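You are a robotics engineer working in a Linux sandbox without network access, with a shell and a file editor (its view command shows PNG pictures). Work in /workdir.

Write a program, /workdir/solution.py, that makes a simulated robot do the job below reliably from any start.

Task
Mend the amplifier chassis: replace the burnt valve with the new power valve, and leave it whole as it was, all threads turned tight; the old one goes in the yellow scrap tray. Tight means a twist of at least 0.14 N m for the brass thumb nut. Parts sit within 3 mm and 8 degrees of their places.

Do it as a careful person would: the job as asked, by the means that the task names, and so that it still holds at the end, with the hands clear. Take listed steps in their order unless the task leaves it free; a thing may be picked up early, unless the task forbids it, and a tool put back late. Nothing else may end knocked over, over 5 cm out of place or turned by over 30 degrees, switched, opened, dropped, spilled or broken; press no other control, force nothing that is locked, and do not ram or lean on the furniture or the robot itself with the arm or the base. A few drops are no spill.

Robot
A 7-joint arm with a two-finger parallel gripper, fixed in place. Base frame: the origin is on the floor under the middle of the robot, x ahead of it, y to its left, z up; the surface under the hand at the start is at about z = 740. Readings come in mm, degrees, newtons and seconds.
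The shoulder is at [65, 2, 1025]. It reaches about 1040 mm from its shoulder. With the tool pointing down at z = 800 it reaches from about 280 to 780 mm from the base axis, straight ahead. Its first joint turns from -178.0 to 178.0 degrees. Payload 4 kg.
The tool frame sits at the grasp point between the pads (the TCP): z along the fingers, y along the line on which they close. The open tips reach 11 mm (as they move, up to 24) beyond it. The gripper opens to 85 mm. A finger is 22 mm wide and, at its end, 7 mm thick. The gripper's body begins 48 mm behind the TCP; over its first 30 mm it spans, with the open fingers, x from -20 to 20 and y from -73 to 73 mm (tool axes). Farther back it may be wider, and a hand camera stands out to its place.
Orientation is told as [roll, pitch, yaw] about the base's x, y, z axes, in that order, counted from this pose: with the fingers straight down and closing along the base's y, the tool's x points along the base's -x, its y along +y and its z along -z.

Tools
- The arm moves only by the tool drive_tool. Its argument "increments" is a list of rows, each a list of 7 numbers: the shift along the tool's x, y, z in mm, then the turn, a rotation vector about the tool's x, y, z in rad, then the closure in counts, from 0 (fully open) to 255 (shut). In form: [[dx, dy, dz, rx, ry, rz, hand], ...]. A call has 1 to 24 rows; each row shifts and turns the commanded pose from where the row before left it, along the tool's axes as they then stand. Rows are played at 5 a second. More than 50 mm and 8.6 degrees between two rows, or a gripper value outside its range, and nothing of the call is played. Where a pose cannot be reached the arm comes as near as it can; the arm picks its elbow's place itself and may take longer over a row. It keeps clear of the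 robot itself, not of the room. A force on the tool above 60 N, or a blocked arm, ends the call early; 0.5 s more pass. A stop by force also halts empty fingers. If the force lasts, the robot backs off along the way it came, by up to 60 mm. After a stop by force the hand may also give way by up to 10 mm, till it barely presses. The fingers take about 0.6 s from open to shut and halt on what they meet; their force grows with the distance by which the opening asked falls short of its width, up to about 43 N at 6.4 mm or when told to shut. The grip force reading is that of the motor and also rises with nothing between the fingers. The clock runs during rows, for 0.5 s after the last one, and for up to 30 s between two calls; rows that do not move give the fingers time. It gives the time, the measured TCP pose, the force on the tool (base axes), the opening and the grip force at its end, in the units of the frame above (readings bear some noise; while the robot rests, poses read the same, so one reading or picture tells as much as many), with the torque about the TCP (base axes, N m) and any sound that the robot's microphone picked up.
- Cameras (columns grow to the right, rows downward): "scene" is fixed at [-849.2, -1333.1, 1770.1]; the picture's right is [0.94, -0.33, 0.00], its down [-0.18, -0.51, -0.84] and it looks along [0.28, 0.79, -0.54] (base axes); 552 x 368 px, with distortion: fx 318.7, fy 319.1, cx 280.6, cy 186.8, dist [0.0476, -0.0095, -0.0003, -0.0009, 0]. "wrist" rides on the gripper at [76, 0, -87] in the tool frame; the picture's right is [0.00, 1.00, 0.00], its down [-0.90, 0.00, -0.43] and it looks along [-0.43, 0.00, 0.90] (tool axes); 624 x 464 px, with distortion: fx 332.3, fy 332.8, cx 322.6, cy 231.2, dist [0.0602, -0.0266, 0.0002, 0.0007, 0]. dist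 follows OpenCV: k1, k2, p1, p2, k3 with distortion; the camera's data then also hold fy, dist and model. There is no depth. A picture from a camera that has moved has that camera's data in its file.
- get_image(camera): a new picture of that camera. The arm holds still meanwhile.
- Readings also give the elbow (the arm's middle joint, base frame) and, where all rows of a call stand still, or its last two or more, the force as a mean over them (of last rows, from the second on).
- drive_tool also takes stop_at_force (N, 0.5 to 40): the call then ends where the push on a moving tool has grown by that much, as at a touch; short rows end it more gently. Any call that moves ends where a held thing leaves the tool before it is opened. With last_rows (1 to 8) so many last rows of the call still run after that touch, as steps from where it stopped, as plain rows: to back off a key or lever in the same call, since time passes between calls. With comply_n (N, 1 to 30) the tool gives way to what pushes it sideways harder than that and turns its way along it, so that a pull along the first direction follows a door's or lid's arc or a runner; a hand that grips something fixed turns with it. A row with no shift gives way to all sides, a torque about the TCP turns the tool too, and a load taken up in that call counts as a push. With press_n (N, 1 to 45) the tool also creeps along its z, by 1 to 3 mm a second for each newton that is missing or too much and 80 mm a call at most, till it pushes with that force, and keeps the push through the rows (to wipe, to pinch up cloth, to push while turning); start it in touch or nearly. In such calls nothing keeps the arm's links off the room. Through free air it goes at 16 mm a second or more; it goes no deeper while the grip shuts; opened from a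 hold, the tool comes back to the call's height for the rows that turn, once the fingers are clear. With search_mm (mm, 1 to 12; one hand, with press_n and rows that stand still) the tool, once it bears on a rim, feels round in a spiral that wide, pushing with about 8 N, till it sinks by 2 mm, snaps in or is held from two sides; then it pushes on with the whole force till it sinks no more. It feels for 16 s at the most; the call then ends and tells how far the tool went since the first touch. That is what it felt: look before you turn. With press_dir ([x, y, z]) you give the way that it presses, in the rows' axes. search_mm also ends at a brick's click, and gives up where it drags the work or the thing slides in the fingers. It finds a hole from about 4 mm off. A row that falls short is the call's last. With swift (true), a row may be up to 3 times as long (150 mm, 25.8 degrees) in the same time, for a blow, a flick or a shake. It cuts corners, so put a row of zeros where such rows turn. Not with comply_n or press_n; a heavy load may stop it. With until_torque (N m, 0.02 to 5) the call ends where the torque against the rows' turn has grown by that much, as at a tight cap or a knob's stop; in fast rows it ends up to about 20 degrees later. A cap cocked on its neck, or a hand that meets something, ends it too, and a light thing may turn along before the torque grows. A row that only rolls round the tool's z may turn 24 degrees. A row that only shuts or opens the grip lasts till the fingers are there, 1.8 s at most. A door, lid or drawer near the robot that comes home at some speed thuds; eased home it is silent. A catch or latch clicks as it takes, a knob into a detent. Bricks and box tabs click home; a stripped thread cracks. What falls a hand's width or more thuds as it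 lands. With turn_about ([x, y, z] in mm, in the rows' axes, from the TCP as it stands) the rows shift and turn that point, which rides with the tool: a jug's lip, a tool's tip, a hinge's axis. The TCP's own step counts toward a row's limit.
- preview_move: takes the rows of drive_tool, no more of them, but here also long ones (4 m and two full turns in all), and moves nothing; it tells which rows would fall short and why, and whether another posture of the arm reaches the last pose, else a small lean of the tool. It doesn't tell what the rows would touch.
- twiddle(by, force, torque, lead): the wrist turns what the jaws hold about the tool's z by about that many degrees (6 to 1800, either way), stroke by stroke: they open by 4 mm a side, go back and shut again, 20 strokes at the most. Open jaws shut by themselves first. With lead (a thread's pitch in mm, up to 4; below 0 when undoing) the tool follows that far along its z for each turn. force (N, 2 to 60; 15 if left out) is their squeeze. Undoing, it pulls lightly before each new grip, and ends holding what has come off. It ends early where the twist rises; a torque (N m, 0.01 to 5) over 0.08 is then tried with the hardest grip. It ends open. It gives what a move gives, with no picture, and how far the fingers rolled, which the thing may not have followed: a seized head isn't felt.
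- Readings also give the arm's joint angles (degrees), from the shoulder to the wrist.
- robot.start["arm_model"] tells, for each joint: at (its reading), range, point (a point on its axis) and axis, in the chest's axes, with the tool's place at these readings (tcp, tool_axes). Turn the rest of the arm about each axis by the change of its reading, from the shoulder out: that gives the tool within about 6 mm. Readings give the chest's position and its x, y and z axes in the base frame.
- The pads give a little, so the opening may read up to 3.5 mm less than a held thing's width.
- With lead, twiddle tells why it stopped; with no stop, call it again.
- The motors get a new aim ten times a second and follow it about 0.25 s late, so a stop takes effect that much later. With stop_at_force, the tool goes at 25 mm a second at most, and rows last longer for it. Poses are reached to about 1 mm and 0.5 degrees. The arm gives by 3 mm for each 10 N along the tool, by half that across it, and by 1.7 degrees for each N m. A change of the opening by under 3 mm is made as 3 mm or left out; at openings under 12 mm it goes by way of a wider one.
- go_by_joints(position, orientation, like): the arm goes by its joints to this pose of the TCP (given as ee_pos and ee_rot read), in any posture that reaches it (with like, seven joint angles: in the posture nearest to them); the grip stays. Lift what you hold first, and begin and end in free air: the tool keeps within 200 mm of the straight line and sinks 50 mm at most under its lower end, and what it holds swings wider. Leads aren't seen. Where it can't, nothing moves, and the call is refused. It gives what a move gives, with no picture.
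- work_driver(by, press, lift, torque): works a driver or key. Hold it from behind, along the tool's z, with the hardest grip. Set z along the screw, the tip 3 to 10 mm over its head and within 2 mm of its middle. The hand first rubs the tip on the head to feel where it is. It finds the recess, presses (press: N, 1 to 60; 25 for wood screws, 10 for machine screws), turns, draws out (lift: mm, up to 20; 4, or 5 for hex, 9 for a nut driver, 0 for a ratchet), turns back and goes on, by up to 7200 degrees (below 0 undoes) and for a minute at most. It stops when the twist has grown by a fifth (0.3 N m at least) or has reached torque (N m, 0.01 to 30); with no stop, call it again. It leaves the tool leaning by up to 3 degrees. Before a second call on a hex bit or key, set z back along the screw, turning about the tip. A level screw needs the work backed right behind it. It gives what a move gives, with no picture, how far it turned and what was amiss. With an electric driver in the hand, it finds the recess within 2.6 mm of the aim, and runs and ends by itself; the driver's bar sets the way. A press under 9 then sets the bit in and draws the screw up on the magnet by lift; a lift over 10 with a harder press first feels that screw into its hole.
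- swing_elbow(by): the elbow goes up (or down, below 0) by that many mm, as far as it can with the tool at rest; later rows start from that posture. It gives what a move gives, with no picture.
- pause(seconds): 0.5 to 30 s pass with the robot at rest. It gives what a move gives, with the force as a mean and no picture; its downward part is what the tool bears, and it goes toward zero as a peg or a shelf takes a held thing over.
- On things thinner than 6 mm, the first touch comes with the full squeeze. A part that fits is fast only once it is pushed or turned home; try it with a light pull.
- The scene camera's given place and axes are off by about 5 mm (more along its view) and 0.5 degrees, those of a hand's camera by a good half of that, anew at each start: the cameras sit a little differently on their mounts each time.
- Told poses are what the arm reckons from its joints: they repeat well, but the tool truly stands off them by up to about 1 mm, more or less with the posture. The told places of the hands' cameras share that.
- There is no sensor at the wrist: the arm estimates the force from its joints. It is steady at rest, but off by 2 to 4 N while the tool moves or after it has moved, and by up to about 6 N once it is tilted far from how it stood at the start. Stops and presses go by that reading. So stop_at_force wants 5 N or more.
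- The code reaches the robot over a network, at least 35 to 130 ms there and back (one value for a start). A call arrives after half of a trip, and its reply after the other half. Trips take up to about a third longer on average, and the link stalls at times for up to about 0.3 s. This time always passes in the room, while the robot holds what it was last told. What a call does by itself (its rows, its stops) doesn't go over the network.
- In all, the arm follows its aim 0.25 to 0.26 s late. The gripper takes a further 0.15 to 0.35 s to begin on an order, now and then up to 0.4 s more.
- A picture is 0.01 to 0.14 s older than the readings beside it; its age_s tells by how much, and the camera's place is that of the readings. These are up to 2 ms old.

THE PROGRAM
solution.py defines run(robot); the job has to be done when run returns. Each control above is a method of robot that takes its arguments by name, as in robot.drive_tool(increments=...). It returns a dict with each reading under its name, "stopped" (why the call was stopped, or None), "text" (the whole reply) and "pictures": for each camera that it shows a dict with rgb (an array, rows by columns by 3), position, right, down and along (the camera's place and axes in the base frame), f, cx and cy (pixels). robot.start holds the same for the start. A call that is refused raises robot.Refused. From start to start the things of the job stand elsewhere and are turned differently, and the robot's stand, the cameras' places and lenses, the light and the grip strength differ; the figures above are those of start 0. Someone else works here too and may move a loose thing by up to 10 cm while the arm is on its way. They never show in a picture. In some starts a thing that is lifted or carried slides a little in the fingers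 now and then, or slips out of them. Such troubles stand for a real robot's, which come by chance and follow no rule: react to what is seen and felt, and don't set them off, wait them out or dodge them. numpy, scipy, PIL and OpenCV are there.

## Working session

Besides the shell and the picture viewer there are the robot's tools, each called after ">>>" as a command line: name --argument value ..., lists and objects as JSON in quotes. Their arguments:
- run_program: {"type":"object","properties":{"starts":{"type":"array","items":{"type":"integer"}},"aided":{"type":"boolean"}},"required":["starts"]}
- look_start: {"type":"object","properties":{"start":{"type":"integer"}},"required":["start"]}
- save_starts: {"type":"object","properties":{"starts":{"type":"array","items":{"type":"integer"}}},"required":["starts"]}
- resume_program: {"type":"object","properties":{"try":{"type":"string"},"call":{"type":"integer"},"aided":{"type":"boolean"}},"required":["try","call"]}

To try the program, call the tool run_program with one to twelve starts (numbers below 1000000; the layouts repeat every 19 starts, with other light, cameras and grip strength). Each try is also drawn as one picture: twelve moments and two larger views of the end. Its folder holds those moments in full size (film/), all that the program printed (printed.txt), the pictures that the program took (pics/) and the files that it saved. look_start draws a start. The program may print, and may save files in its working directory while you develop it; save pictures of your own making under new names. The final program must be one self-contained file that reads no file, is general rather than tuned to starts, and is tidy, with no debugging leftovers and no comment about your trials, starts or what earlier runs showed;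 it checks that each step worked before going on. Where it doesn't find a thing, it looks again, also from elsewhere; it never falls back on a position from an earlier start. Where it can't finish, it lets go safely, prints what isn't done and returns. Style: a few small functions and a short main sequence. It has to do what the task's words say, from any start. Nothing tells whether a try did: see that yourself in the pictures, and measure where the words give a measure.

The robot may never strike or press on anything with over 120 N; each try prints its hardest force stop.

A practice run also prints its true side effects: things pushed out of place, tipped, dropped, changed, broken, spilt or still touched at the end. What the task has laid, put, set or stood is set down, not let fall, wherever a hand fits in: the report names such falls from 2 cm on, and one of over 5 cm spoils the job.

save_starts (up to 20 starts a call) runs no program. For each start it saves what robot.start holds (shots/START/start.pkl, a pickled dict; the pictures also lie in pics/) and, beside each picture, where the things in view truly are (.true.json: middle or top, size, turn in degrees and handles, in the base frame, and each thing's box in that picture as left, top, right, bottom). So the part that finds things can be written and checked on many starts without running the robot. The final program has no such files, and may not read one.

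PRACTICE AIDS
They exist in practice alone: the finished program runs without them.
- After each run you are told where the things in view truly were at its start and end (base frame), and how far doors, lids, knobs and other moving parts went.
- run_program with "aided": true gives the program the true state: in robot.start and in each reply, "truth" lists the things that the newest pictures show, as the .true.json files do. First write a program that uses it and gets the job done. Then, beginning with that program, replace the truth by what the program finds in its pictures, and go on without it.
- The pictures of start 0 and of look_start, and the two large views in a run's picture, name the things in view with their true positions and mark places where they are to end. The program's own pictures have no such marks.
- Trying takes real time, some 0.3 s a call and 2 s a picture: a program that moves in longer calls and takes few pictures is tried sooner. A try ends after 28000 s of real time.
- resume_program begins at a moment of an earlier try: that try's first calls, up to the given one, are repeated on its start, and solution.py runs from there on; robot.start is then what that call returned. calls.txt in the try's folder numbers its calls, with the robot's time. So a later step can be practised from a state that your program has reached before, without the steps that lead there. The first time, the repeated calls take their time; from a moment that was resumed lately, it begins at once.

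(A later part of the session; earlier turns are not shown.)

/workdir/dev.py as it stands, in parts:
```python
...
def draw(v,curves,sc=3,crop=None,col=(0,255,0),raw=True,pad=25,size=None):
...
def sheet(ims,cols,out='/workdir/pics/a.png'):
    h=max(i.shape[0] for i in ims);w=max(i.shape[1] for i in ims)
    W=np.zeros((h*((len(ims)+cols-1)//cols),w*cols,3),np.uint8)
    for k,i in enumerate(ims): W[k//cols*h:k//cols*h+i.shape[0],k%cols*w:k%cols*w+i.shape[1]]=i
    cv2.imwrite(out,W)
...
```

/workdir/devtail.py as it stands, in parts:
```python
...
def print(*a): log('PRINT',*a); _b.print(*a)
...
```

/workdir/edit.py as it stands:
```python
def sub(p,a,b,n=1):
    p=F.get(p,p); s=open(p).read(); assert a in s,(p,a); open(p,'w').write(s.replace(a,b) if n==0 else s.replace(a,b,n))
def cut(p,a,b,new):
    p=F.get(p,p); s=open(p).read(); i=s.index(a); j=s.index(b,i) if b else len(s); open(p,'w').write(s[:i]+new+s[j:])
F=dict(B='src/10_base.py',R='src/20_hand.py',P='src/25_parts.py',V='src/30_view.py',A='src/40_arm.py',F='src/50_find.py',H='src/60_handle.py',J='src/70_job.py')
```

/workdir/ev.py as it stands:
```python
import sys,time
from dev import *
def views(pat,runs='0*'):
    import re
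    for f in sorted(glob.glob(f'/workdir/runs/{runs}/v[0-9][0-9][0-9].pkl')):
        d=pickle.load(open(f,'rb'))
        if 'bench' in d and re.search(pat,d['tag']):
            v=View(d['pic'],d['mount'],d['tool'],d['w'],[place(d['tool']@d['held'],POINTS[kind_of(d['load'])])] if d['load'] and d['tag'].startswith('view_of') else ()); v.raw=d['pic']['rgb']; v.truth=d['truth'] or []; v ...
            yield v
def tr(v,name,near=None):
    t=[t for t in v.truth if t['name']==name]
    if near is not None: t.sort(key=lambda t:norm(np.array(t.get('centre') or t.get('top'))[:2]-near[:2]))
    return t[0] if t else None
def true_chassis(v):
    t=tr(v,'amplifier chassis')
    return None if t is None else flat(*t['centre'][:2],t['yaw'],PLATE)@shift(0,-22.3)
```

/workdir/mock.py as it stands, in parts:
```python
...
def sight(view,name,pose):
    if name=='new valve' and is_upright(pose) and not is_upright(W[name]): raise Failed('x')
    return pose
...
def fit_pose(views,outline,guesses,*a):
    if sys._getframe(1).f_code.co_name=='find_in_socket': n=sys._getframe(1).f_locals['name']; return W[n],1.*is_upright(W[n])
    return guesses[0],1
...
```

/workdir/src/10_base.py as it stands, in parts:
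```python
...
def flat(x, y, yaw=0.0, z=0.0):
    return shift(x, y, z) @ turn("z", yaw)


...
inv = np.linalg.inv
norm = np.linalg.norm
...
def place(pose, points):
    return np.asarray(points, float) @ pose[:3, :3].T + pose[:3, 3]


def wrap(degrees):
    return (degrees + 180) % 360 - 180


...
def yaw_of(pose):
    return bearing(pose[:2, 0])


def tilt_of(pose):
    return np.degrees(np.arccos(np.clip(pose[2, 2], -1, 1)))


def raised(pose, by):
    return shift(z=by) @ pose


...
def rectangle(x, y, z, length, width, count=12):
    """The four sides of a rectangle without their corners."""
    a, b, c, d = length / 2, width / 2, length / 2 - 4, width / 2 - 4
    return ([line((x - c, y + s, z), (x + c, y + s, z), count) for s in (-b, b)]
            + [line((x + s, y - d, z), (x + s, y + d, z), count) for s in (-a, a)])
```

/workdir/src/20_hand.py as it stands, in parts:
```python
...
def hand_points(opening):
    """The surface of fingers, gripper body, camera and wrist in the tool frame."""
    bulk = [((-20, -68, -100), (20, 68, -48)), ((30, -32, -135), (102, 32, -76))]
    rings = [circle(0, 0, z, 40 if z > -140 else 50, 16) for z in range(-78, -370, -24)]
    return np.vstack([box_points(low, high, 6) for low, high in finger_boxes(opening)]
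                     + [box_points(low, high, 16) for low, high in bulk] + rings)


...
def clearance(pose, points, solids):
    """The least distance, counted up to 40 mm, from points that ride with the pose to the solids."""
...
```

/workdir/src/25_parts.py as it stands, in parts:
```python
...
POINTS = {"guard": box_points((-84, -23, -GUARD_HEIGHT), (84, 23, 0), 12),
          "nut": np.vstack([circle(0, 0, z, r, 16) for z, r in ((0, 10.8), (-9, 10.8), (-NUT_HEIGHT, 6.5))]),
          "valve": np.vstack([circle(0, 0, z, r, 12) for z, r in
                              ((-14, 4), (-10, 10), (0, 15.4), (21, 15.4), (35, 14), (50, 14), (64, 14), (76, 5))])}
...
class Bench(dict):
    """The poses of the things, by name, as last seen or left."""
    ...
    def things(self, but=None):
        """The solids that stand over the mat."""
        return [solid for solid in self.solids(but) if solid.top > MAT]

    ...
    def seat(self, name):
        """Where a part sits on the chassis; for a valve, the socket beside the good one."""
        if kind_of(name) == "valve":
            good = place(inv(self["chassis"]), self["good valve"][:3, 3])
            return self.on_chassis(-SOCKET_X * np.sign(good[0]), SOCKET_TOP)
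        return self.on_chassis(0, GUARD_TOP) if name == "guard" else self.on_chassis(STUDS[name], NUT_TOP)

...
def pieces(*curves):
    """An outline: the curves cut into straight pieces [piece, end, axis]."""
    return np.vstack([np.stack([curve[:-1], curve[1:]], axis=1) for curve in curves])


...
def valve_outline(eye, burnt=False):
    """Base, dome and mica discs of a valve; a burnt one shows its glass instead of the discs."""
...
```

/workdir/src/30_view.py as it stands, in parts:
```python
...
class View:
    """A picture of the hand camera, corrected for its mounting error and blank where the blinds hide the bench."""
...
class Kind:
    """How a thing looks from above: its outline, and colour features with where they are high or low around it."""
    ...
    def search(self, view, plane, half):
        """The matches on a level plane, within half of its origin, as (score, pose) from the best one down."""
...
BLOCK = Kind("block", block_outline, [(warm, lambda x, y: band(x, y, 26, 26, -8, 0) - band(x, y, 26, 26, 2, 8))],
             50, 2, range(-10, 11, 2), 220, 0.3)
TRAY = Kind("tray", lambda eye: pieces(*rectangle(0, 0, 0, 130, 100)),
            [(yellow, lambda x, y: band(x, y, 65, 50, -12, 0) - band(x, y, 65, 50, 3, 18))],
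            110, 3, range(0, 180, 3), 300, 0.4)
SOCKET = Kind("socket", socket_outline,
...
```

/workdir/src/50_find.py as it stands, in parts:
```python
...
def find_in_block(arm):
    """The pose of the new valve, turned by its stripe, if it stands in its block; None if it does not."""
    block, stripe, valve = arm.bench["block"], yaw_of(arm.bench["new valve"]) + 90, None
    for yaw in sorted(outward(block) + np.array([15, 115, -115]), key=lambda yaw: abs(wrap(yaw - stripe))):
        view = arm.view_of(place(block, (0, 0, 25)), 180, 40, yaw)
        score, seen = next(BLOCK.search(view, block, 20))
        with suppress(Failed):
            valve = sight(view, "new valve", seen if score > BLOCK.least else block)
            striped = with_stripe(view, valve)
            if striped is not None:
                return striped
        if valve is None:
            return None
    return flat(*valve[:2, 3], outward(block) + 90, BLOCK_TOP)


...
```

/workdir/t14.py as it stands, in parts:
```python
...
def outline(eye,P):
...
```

```bash
cd /workdir && cat > t53.py <<'E'
from ev import *
ims=[]
for v in views('.','023_start162'):
    k=int(v.id[-3:])
    if k in (8,47,65,66,67,68,69,76,77):
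        d=v.d
        t=[t for t in v.truth if 'power valve' in t['name']]
        print(v.id,d['tag'],[(x.get('centre'),x.get('yaw'),x.get('tilt'),x.get('foot_top_z')) for x in t])
        p=d['tool']@d['held'] if d['load'] else d['bench']['new valve']
        print('    model',p[:3,3],place(p,(0,0,31)),yaw_of(p).round(1),tilt_of(p).round(1))
        o=valve_outline(place(inv(p),v.camera[:3,3]))
        ims.append(draw(v,[place(p,o.mean(1))],size=400,pad=50))
sheet(ims,3)
E
python3 t53.py; sed -n 275,300p runs/023_start162/log.txt | cut -c1-250
```

```text
023_start162:008 view_of<find_in_block<locate<locate [([521.0, 148.0, 841.0], 7.0, 0, [796.0, 886.0]), ([775.0, 25.0, 798.0], -46.0, 0, [753.0, 843.0])]
    model [779.18  29.86 766.5 ] [779.18  29.86 797.5 ] -44.8 0.0
023_start162:047 view_of<find_in_block<locate<locate [([521.0, 148.0, 841.0], 7.0, 0, [796.0, 886.0]), ([775.0, 25.0, 798.0], -46.0, 0, [753.0, 843.0])]
    model [779.18  29.86 766.5 ] [779.18  29.86 797.5 ] -44.8 0.0
023_start162:065 view_of<find_in_block<locate<locate [([521.0, 147.0, 841.0], 7.0, 0, [796.0, 886.0]), ([775.0, 25.0, 798.0], -46.0, 0, [753.0, 843.0])]
    model [776.43  25.86 766.5 ] [776.43  25.86 797.5 ] -44.6 0.0
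023_start162:066 reach_for<take<fit_spare [([521.0, 147.0, 841.0], 7.0, 0, [796.0, 886.0]), ([775.0, 25.0, 798.0], -46.0, 0, [753.0, 843.0])]
    model [776.97  25.6  766.5 ] [776.97  25.6  797.5 ] -43.6 0.0
023_start162:067 reach_for<take<fit_spare [([521.0, 147.0, 841.0], 7.0, 0, [796.0, 886.0]), ([775.0, 25.0, 798.0], -46.0, 0, [753.0, 843.0])]
    model [776.97  25.6  766.5 ] [776.97  25.6  797.5 ] -43.6 0.0
023_start162:068 check_load<check_stripe<plug_in<fit_spare [([521.0, 147.0, 841.0], 7.0, 0, [796.0, 886.0]), ([576.0, 152.0, 886.0], -2.0, 0, [841.0, 931.0])]
    model [577.15 154.4  854.71] [577.16 154.35 885.71] 7.1 0.1
023_start162:069 check_load<check_stripe<plug_in<fit_spare [([521.0, 147.0, 841.0], 7.0, 0, [796.0, 886.0]), ([578.0, 154.0, 881.0], 7.0, 1, [836.0, 926.0])]
    model [578.36 155.43 850.  ] [578.25 155.39 881.  ] 6.9 0.2
023_start162:076 check_load<check_stripe<stand_in_block<put_by [([521.0, 147.0, 841.0], 7.0, 0, [796.0, 886.0]), ([778.0, 30.0, 842.0], -32.0, 1, [797.0, 887.0])]
    model [779.02  30.07 811.81] [779.    30.06 842.81] -30.2 0.0
023_start162:077 check_load<stand_in_block<put_by [([521.0, 147.0, 841.0], 7.0, 0, [796.0, 886.0]), ([778.0, 27.0, 844.0], -30.0, 0, [798.0, 889.0])]
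    model [778.78  29.55 811.93] [778.65  29.54 842.93] -30.1 0.2
  [look 77] check_load<stand_in_block<put_by
    t755 W1137 move<settle<touch_down [773.7, 19.9, 842.3] [0.4, -35.1, 72.2] F [-1.1, -0.6, 0.8] Tz 0.04 w 27.2 q [-13, 65, -2, 44, -34, 71, -83] 
    t756 W1138 by_joints<settle<touch_down [773.9, 19.7, 842.5] [0.4, -35.1, 72.2] F [-1.2, -0.5, 0.5] Tz 0.02 w 27.2 q [-13, 65, -2, 44, -34, 71, -83] 
    t759 W1142 move<touch_down<lower [773.9, 19.6, 823.8] [0.3, -35.0, 72.2] F [-2.6, -1.1, 5.9] Tz -0.08 w 27.2 q [-13, 66, -3, 45, -34, 69, -82] 
    t760 W1145 grip<release<stand_in_block [774.1, 19.6, 820.6] [0.3, -35.0, 72.2] F [-1.3, -0.8, 0.4] Tz -0.11 w 36.0 q [-13, 66, -3, 45, -34, 69, -81] 
    t762 W1146 move<draw_back<release [764.1, -10.7, 866.5] [0.3, -35.0, 72.2] F [-1.8, -0.6, -0.1] Tz -0.17 w 36.0 q [-16, 63, -2, 44, -34, 74, -82] 
    t764 W1149 move<go_up<travel [763.8, -10.2, 958.2] [0.3, -35.0, 72.3] F [-0.6, -1.2, -0.4] Tz -0.03 w 36.0 q [-16, 59, -1, 35, -33, 84, -89] 
    t768 W1152 by_joints<swing<travel [737.1, 16.3, 958.5] [0.1, -22.4, 15.1] F [-1.0, -0.2, -0.1] Tz 0.09 w 36.0 q [6, 39, 16, 70, -22, 51, -149] 
    t769 W1153 move<travel<view_of [737.3, 15.5, 912.3] [0.1, -22.4, 15.2] F [-1.4, -0.5, 0.0] Tz 0.19 w 36.0 q [6, 42, 14, 74, -24, 44, -147] 
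  [look 78] view_of<find_in_block<locate<locate
LOCATED new valve chassis [ 211. -153.  -38.] board [207.  56.  16.] tilt 0
    t771 W1155 grip<plan_grasp<ready_spare [737.2, 15.5, 912.8] [0.1, -22.4, 15.1] F [-1.3, -0.6, 0.0] Tz 0.2 w 36.0 q [6, 42, 14, 74, -24, 44, -147] 
    t772 W1156 grip<plan_grasp<reach_for [737.2, 15.5, 912.7] [0.1, -22.3, 15.1] F [-1.3, -0.4, 0.0] Tz 0.19 w 36.0 q [6, 42, 14, 74, -24, 44, -147] 
    t774 W1158 move<travel<reach_for [758.6, -9.7, 870.4] [0.0, -34.9, 62.3] F [-3.5, -0.1, 0.2] Tz -0.09 w 36.0 q [-19, 57, -11, 57, -28, 60, -90] 
  [look 79] reach_for<take<fit_spare
    t775 W1160 move<settle<reach_for [763.2, -0.1, 856.1] [0.1, -34.9, 62.1] F [-1.3, -0.9, 1.6] Tz 0.16 w 36.0 q [-18, 58, -11, 57, -28, 58, -90] 
    t776 W1161 by_joints<settle<reach_for [763.1, -0.2, 856.2] [0.0, -34.9, 62.1] F [-1.3, -1.0, 1.5] Tz 0.17 w 36.0 q [-18, 58, -11, 57, -28, 58, -90] 
  [look 80] reach_for<take<fit_spare
    t778 W1164 move<reach_for<take [772.7, 19.3, 824.4] [0.1, -34.9, 62.1] F [-1.0, -1.1, 0.8] Tz 0.0 w 36.0 q [-16, 61, -11, 57, -29, 55, -89] 
    t780 W1166 grip<take<fit_spare [772.8, 19.1, 825.3] [0.0, -34.9, 62.1] F [-0.2, -0.4, 1.3] Tz 0.02 w 28.0 q [-17, 61, -11, 57, -29, 55, -89] 
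    t782 W1169 move<lift<take [773.5, 19.2, 849.3] [0.0, -34.9, 62.1] F [-1.0, 0.0, -0.7] Tz -0.09 w 28.0 q [-16, 60, -10, 56, -29, 57, -91] 
    t784 W1171 move<go_up<travel [773.1, 18.4, 1005.2] [0.1, -34.8, 62.1] F [-1.7, -1.2, -2.0] Tz -0.1 w 28.0 q [-15, 52, -7, 41, -27, 76, -102] 
    t786 W1174 move<travel<hover [576.8, 145.3, 1005.7] [-0.3, -34.8, 97.1] F [-0.3, -1.8, -0.9] Tz -0.11 w 28.0 q [-14, 36, -19, 74, -24, 74, -77] 
    t787 W1175 move<travel<hover [577.5, 145.6, 912.8] [0.1, -35.0, 97.0] F [-2.7, -0.8, 1.2] Tz -0.2 w 28.0 q [-14, 43, -18, 81, -24, 63, -71] 
  [look 81] check_load<check_stripe<plug_in<fit_spare
    t788 W1178 move<settle<touch_down [577.8, 148.4, 884.0] [-0.1, -33.9, 99.0] F [0.3, -1.2, 2.5] Tz -0.07 w 28.0 q [-12, 45, -18, 82, -23, 61, -69] 
```

View /workdir/pics/a.png

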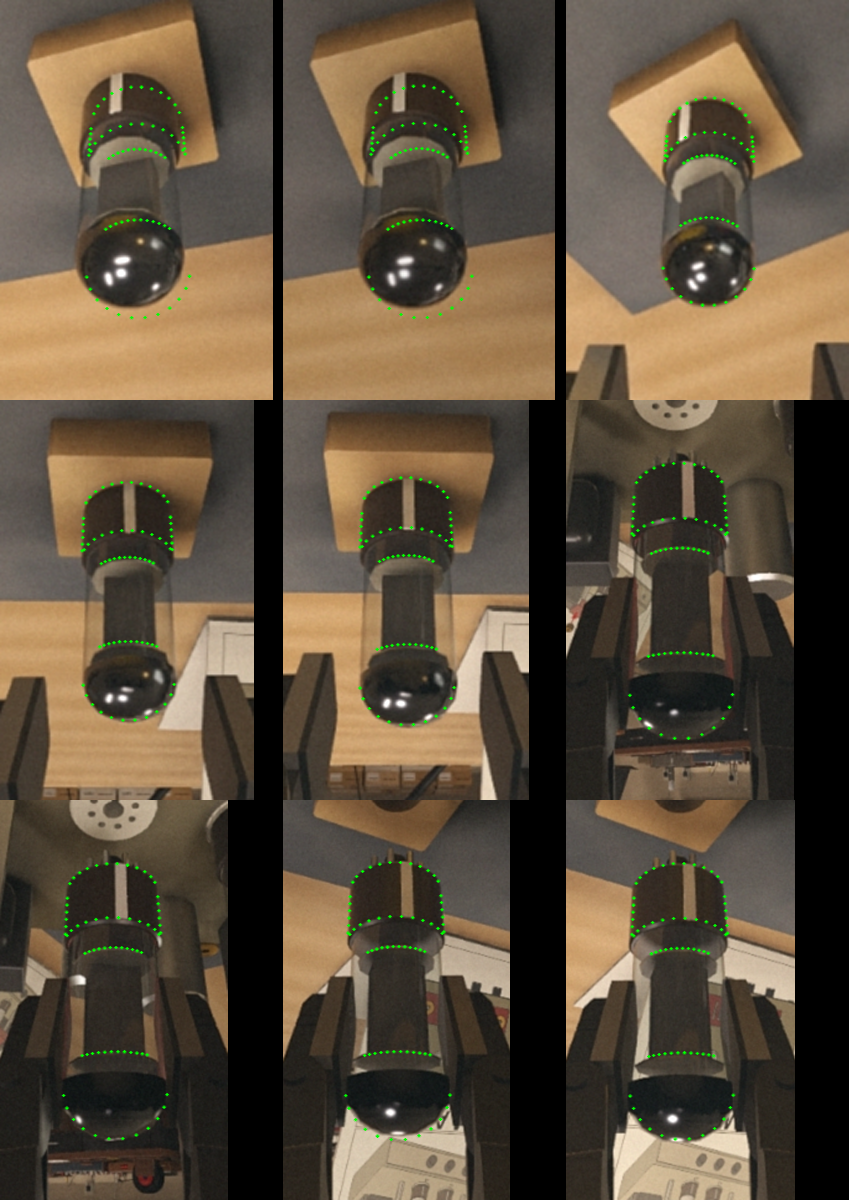

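```bash
cd /workdir && cat > t54.py <<'E'
from ev import *
for v in views('find_in_block','023_start162'):
    b=v.d['bench']['block']
    s,seen=next(BLOCK.search(v,b,20))
    p,q=fit_pose([v],valve_outline,[seen],(3,3,0,0,0,0))
    p2,q2=fit_pose([v],valve_outline,[b],(6,6,0,0,0,0))
    print(v.id,'%.2f'%s,seen[:2,3]-b[:2,3],p[:2,3]-b[:2,3],'%.2f'%q,p2[:2,3]-b[:2,3],'%.2f'%q2,BLOCK.sight(v,b,20) is not None)
for v in views('plug_in','023_start162'):
    B=Bench(v.d['bench']); tool=B.seat('new valve')@inv(v.d['held'])
    print(v.id,[round(clearance(raised(tool,h),hand_points(28),B.things()),1) for h in (25,17,10,0)],[round(clearance(raised(tool,h),hand_points(37),B.things()),1) for h in (25,17,10,0)])
E
python3 t54.py
cat > t55.py <<'E'
from ev import *
R=[]
for v in views('find_in_block','02[0-4]*'):
    b=v.d['bench']['block']
    t=[t for t in v.truth if t['name']=='power valve' and norm(np.array(t['centre'][:2])-b[:2,3])<15 and t['tilt']<5]
    if not t: continue
    s,seen=next(BLOCK.search(v,b,20))
    p,q=fit_pose([v],valve_outline,[seen if s>.3 else b],(3,3,0,0,0,0))
    p2,q2=fit_pose([v],valve_outline,[seen,b],(5,5,0,0,0,0))
    c=np.array(t[0]['centre'][:2])
    R.append((s,q,q2,norm(p[:2,3]-c),norm(p2[:2,3]-c),norm(seen[:2,3]-c),norm(b[:2,3]-c)))
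    if q<.75 or R[-1][3]>3: print(v.id,np.array(R[-1]))
R=np.array(R); print(len(R)); print(np.percentile(R,[0,5,50,95,100],axis=0))
E
python3 t55.py
```

```text
023_start162:008 0.75 [-7.04 -9.92] [-10.46  -7.28] 0.42 [-2.77 -4.22] 0.90 True
023_start162:047 0.77 [-7.05 -7.09] [-2.75 -4.  ] 0.90 [-2.76 -3.97] 0.92 True
023_start162:065 0.76 [-7.05 -7.09] [-2.21 -4.27] 0.90 [-2.21 -4.26] 0.90 True
023_start162:078 0.77 [-4.25 -4.23] [ 0.53 -0.26] 0.81 [ 0.6  -0.25] 0.81 True
023_start162:068 [np.float64(8.9), np.float64(4.8), np.float64(4.6), np.float64(2.6)] [np.float64(4.4), np.float64(4.4), np.float64(4.4), np.float64(3.0)]
023_start162:069 [np.float64(5.0), np.float64(-0.2), np.float64(-2.0), np.float64(-2.2)] [np.float64(3.7), np.float64(0.8), np.float64(-1.2), np.float64(-1.2)]
023_start162:070 [np.float64(4.3), np.float64(-0.9), np.float64(-1.9), np.float64(-2.9)] [np.float64(4.1), np.float64(0.4), np.float64(-0.6), np.float64(-1.6)]
023_start162:071 [np.float64(4.0), np.float64(-1.3), np.float64(-1.8), np.float64(-3.3)] [np.float64(3.9), np.float64(-0.0), np.float64(-0.9), np.float64(-2.0)]
023_start162:072 [np.float64(3.4), np.float64(-1.7), np.float64(-2.2), np.float64(-3.7)] [np.float64(4.2), np.float64(-0.2), np.float64(-0.8), np.float64(-2.2)]
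023_start162:073 [np.float64(4.3), np.float64(-1.1), np.float64(-1.5), np.float64(-3.1)] [np.float64(4.1), np.float64(0.2), np.float64(-0.7), np.float64(-1.8)]
023_start162:074 [np.float64(3.7), np.float64(-1.5), np.float64(-2.1), np.float64(-3.5)] [np.float64(3.9), np.float64(-0.2), np.float64(-1.0), np.float64(-2.2)]
023_start162:081 [np.float64(8.9), np.float64(6.3), np.float64(5.9), np.float64(3.9)] [np.float64(4.5), np.float64(4.4), np.float64(4.4), np.float64(4.3)]
023_start162:082 [np.float64(8.6), np.float64(2.0), np.float64(1.8), np.float64(-0.2)] [np.float64(4.5), np.float64(3.2), np.float64(2.8), np.float64(0.8)]
023_start162:008 [0.75 0.42 0.9  6.73 1.56 5.81 6.41]
41
[[0.6  0.42 0.79 0.12 0.12 0.84 0.39]
 [0.66 0.81 0.82 0.3  0.29 2.11 0.68]
 [0.72 0.89 0.9  1.39 1.4  5.17 1.73]
 [0.77 0.96 0.97 2.69 2.56 7.57 6.41]
 [0.78 0.96 0.99 6.73 2.89 8.52 6.41]]
```

```bash
cd /workdir && cat > t56.py <<'E'
from ev import *
ims=[];n=0;runs=set()
for v in views('find_tray','02[0-4]*'):
    t=tr(v,'yellow scrap tray inside')
    if t is None: continue
    if n==0: print(t, [x['name'] for x in v.truth])
    r=v.id.split(':')[0]
    if r in runs: continue
    runs.add(r); n+=1
    g=flat(*t['centre'][:2],t['yaw'],774)
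    if n%3==0 and len(ims)<6: ims.append(draw(v,[place(g,TRAY.outline(0).mean(1))],size=500,pad=30))
sheet(ims,3)
E
python3 t56.py
```

```text
{'name': 'yellow scrap tray inside', 'top': [375.0, -432.0, 754.0], 'size': [122.0, 92.0], 'yaw': -90.0} ['amplifier chassis', 'red valve guard', 'power valve', 'brass thumb nut', 'burnt valve', 'yellow scrap tray inside', 'yellow scrap tray', 'amplifier board']Traceback (most recent call last):
  File "/workdir/t56.py", line 10, in <module>
    g=flat(*t['centre'][:2],t['yaw'],774)
            ~^^^^^^^^^^
KeyError: 'centre'
```

View /workdir/pics/a.png

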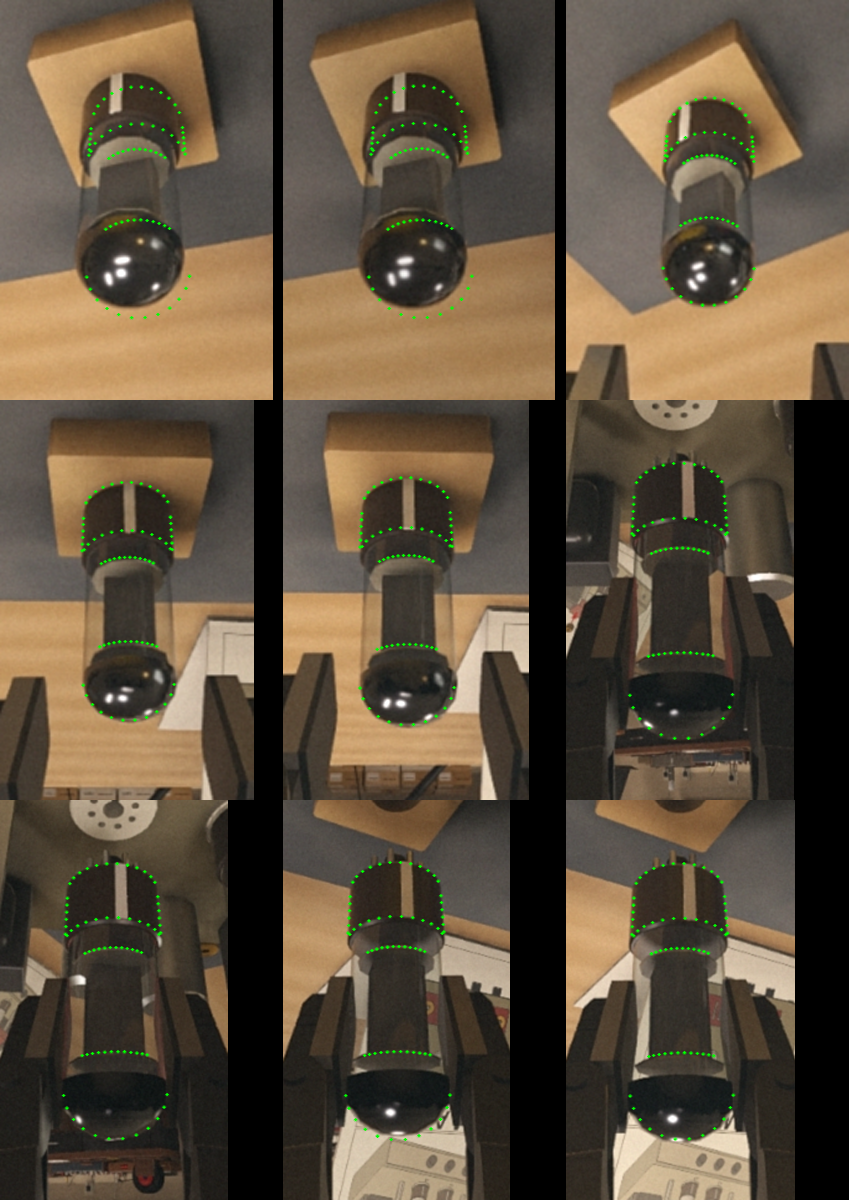

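```bash
cd /workdir && sed -i "s/t\['centre'\]\[:2\]/t['top'][:2]/; s/if n==0: print(t,/if n==0: print(tr(v,'yellow scrap tray'),/" t56.py && python3 t56.py
```

```text
{'name': 'yellow scrap tray', 'centre': [375.0, -432.0, 762.0], 'size': [130.0, 100.0, 24.0], 'yaw': -90.0, 'tilt': 0, 'foot_top_z': [750.0, 774.0]} ['amplifier chassis', 'red valve guard', 'power valve', 'brass thumb nut', 'burnt valve', 'yellow scrap tray inside', 'yellow scrap tray', 'amplifier board']
```

View /workdir/pics/a.png

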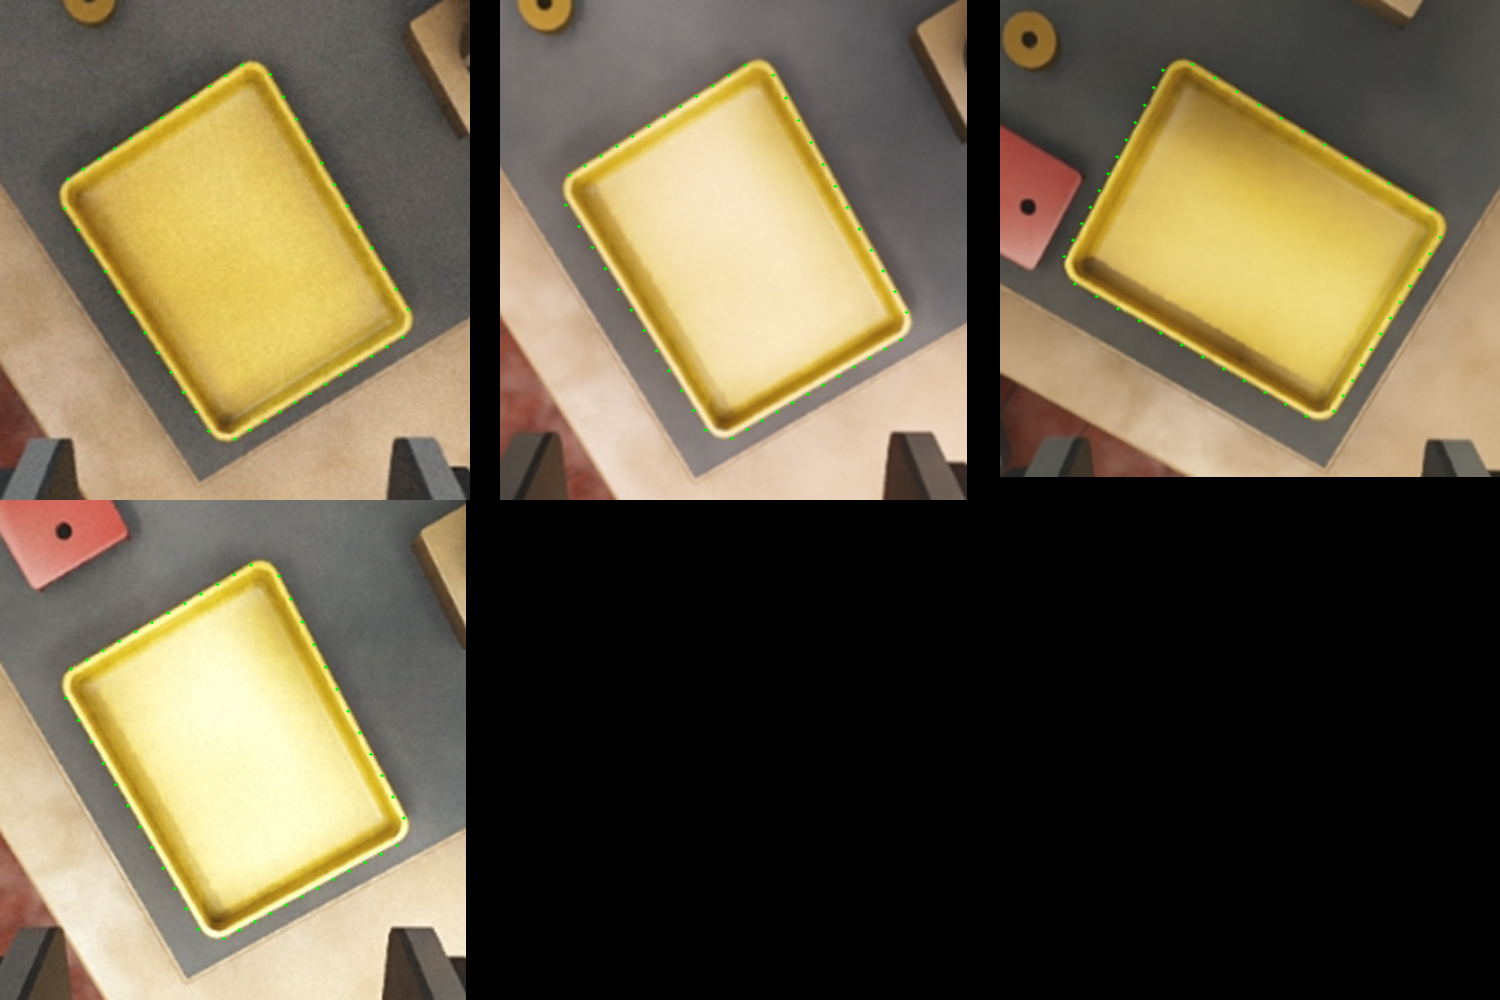

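```bash
cd /workdir && cat > t57.py <<'E'
from ev import *
VS=[(v,tr(v,'yellow scrap tray')) for v in views('find_tray|find<lay_in','0[12]*')]
VS=[(v,flat(*t['centre'][:2],t['yaw'],770)) for v,t in VS if t]
print(len(VS))
for L,W,lz in ((130,100,0),(130,100,5),(128,98,0),(128,98,5),(129,99,5),(127,97,5)):
    o=lambda eye:pieces(*rectangle(0,0,0,L,W))
    R=[]
    for v,g in VS:
        p,q=fit_pose([v],o,[g@flat(2,-1,2)],(10,10,lz,0,0,5)); R.append((q,norm(p[:2,3]-g[:2,3]),p[2,3]-770))
    print(L,W,lz); print(np.percentile(R,[0,5,50,95,100],axis=0).T)
E
python3 t57.py
```

```text
57
130 100 0
[[0.51 0.56 0.73 0.98 1.  ]
 [0.38 0.67 2.11 9.16 9.71]
 [0.   0.   0.   0.   0.  ]]
130 100 5
[[ 0.92  1.    1.    1.    1.  ]
 [ 0.3   0.66  1.85  3.09  3.54]
 [-6.6  -5.18  3.03  4.82  5.35]]
128 98 0
[[0.98 1.   1.   1.   1.  ]
 [0.77 1.02 2.54 3.95 4.25]
 [0.   0.   0.   0.   0.  ]]
128 98 5
[[ 0.92  1.    1.    1.    1.  ]
 [ 0.4   0.67  1.97  3.17  3.55]
 [-0.43 -0.    8.05  9.59 12.09]]
129 99 5
[[ 0.86  1.    1.    1.    1.  ]
 [ 0.36  0.63  1.84  3.19  3.64]
 [-3.51 -2.56  5.74  7.12  8.64]]
127 97 5
[[ 0.89  1.    1.    1.    1.  ]
 [ 0.38  0.67  1.95  3.38  3.7 ]
 [ 2.39  2.61 10.34 12.04 15.23]]
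```

```bash
cd /workdir && python3 - <<'E'
from edit import *
sub('V','''TRAY = Kind("tray", lambda eye: pieces(*rectangle(0, 0, 0, 130, 100)),''','''TRAY = Kind("tray", lambda eye: pieces(*rectangle(0, 0, 0, 129, 99)),''')
sub('V','''            110, 3, range(0, 180, 3), 300, 0.4)''','''            110, 3, range(0, 180, 3), 300, 0.4, 0.75, (10, 10, 5, 0, 0, 5))''')
sub('F','''        score, seen = next(BLOCK.search(view, block, 20))
        with suppress(Failed):
            valve = sight(view, "new valve", seen if score > BLOCK.least else block)
''','''        seen = BLOCK.sight(view, block, 20)
        with suppress(Failed):
            valve = sight(view, "new valve", block if seen is None else seen)
''')
E
cat > t58.py <<'E'
from ev import *
R=[]
for v in views('find_in_block','02[0-4]*'):
    b=v.d['bench']['block']
    t=[t for t in v.truth if t['name']=='power valve' and norm(np.array(t['centre'][:2])-b[:2,3])<15 and t['tilt']<5]
    if not t: continue
    seen=BLOCK.sight(v,b,20); c=np.array(t[0]['centre'][:2])
    if seen is None: print(v.id,'none'); seen=b
    p,q=fit_pose([v],valve_outline,[seen],(3,3,0,0,0,0))
    R.append((q,norm(p[:2,3]-c),norm(seen[:2,3]-c)))
print(np.percentile(R,[0,5,50,95,100],axis=0).T)
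for pat in ('find_tray|find<lay_in','^lay_in_tray'):
  R=[]
  for v in views(pat,'02*'):
    t=tr(v,'yellow scrap tray')
    if not t: continue
    if pat[0]=='^':
        d=v.d; w=View(d['pic'],d['mount'],d['tool'],d['w'],[place(d['tool']@d['held'],POINTS['valve'])]); w.id=v.id; v=w
    g=flat(*t['centre'][:2],t['yaw'],770)
    p=TRAY.sight(v,g@flat(30,-40,20),180 if pat[0]!='^' else 110)
    R.append(-1 if p is None else round(max(norm(p[:2,3]-g[:2,3]),abs(wrap(2*(yaw_of(p)-yaw_of(g)))/2))))
  print(pat,R)
E
python3 t58.py; grep -v "^    t" runs/023_start158/log.txt | sed -n 24,60p | cut -c1-120
```

```text
023_start160:020 none
[[ 0.35  0.38  0.88  0.94  0.96]
 [ 0.14  0.31  1.69 10.4  12.68]
 [ 0.83  1.32  3.88  9.83 10.18]]
find_tray|find<lay_in [2, 2, 3, 2, 1, 2, 2, 0, 1, 1, 1, 1, 2, 1, 2, 2, 2, 2, 2, 4, 3, 3, 3, 3, 0, 3, 2, 3, 3, 3, 3, 3, 2, 2, 3, 1, 3, 1, 2, 1, 2, 1, 2, 2, 1, 2, 1, 1, 1, 1, 1, 1, 2, 3, 3, 3, 2]
^lay_in_tray [-1, -1, -1, -1, -1, -1, -1, 1, 2, 1, 1, 1, -1, -1, -1, -1, -1]
  [look 20] reach_for<unscrew<remove_nut
  [look 21] view_of<lookouts<find_lying<locate
LOCATED right nut chassis [173. 112. -42.] board [140.  50.  13.] tilt 0
  [look 22] reach_for<take<remove_guard
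  [look 23] reach_for<take<remove_guard
  [look 24] view_of<lookouts<find_lying<locate
LOCATED guard chassis [ 78. 179. -38.] board [ 40. 109.  17.] tilt 0
  [look 25] view_of<tell_valves_apart
  [look 26] view_of<lookouts<find<find_tray
  [look 27] reach_for<take<scrap<remove_burnt_valve
  [look 28] reach_for<take<scrap<remove_burnt_valve
  [look 29] lay_in_tray<scrap<remove_burnt_valve
  [look 30] view_of<lookouts<find<lay_in_tray
  [look 31] view_of<lookouts<find<find_tray
  [look 32] view_of<lookouts<find_lying<locate
LOCATED burnt valve chassis [229.  23. -35.] board [203. -34.  20.] tilt 92
  [look 33] reach_for<take<scrap<remove_burnt_valve
  [look 34] reach_for<take<scrap<remove_burnt_valve
  [look 35] lay_in_tray<scrap<remove_burnt_valve
PRINT Trouble: no place for the burnt valve is in reach.
  [look 36] view_of<lookouts<find<find_chassis
  [look 37] view_of<lookouts<find<find_tray
  [look 38] view_of<lookouts<find_lying<locate
LOCATED burnt valve chassis [-108.  163.  -39.] board [-145.   77.   16.] tilt 92
  [look 39] reach_for<take<scrap<remove_burnt_valve
  [look 40] reach_for<take<scrap<remove_burnt_valve
  [look 41] lay_in_tray<scrap<remove_burnt_valve
PRINT Trouble: no place for the burnt valve is in reach.
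  [look 42] view_of<lookouts<find<find_chassis
  [look 43] view_of<lookouts<find<find_tray
  [look 44] view_of<lookouts<find_lying<locate
LOCATED burnt valve chassis [-107.  162.  -39.] board [-143.   76.   16.] tilt 92
  [look 45] reach_for<take<scrap<remove_burnt_valve
PRINT Trouble: the burnt valve is not where it should be.
  [look 46] view_of<lookouts<find<find_chassis
  [look 47] view_of<lookouts<find<find_tray
  [look 48] view_of<lookouts<find_lying<locate
```

```bash
cd /workdir && cat mock3.py; cat e_land.py | head -40
```

```text
"""recovery planning for landed parts: mock3.py REGEX part parts"""
from mock import *
import mock,re
cases=[c for f in 'ab' for c in pickle.load(open(f'land_{f}.pkl','rb')) if re.search(sys.argv[1],c[0]+c[1])]
for id,name,rel in cases[int(sys.argv[2])::int(sys.argv[3])]:
    i=int(id[:3])%19; world(i); r=Robot(i); OUT.clear(); t0=time.time()
    W['new valve']=W['block']@turn('z',0)
    arm=Arm(r,Bench()); mock.survey(arm); b=arm.bench; b['new valve']=W['new valve']; arm.go_up()
    def away(n,x,y):
        W[n]=b[n]=b.rest(n,W['board']@flat(x,y,90,30))
    if 'nut' not in name: away('left nut',100,-110); away('right nut',130,-110)
    if 'valve' in name: del b['guard']
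    if name=='new valve': W['burnt valve']=b['burnt valve']=b.rest('burnt valve',W['tray']@LYING,760)
    W[name]=b[name]=W['chassis']@rel
    step={'nut':partial(lay_out,name=name,grasps=partial(nut_grasps,name)),'guard':partial(lay_out,name=name,grasps=guard_grasps),'valve':scrap if 'burnt' in name else ready_spare}[kind_of(name)]
    try: step(arm)
    except Failed as e: OUT.append('FAILED '+str(e))
    print(id,name[:5],rel[:3,3].round(),'t%.0f'%tilt_of(rel),'cpu %.0f'%(time.time()-t0),' | '.join(OUT),flush=True)
from e_reg import *
from landed import landed
class A:
    def __init__(s,b,v): s.bench=b; s.v=v; s.two=False
    def view_of(s,*a): s.two=True; return s.v
_fp=fit_pose; Q=[]
import dev
def fp(*a):
    r=_fp(*a); Q.append(round(r[1],2)); return r
dev.fit_pose=fp
for name,c,tilt,yaw,vs in landed():
    if not re.search(sys.argv[1],name) or c[2]<700: continue
    b=Bench(vs[0].d['bench']); b[name]=shift(*c); t0=time.time()
    if 'nut' in name:   # the other nut, where it truly is
        o=[n for n in STUDS if n!=name][0]
    v=vs[0]; far=norm(v.camera[:3,3]-c); ray=v.camera[:3,2]; where=shift(*(v.camera[:3,3]+ray*(760-v.camera[2,3])/ray[2]))
    s=spotted(b,name,v,where,0.7*max(far,380))
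    d=[norm(v.pixels(p[:3,3])-v.pixels(c))*far/332 for p,f in s]
    rank=next((i for i,x in enumerate(d) if x<{'nut':10,'guard':35,'valve':15}[kind_of(name)]),None)
    out=f'{vs[0].id} {name[:5]} z{c[2]:.0f} t{tilt:.0f} far{far:.0f} rank {rank}/{len(s)}'+('' if rank is None else ' dz%.0f'%(s[rank][0][2,3]-c[2]))
    if len(vs)==3:
        s=spotted(b,name,vs[1],shift(*c)@shift(5,5),PARTS[name].distance/5)
        if not s: out+=' | close: none'
        else:
            Q.clear(); a=A(b,vs[2]); p=examine(a,name,vs[1],*s[0])
            out+=f' | floor {s[0][1]:.0f} q{Q} '+('None' if p is None else 't%.0f err %s'%(tilt_of(p),(mid(name,p)-c).round(1)))
    print(out,'%.0fs'%(time.time()-t0),flush=True)
```

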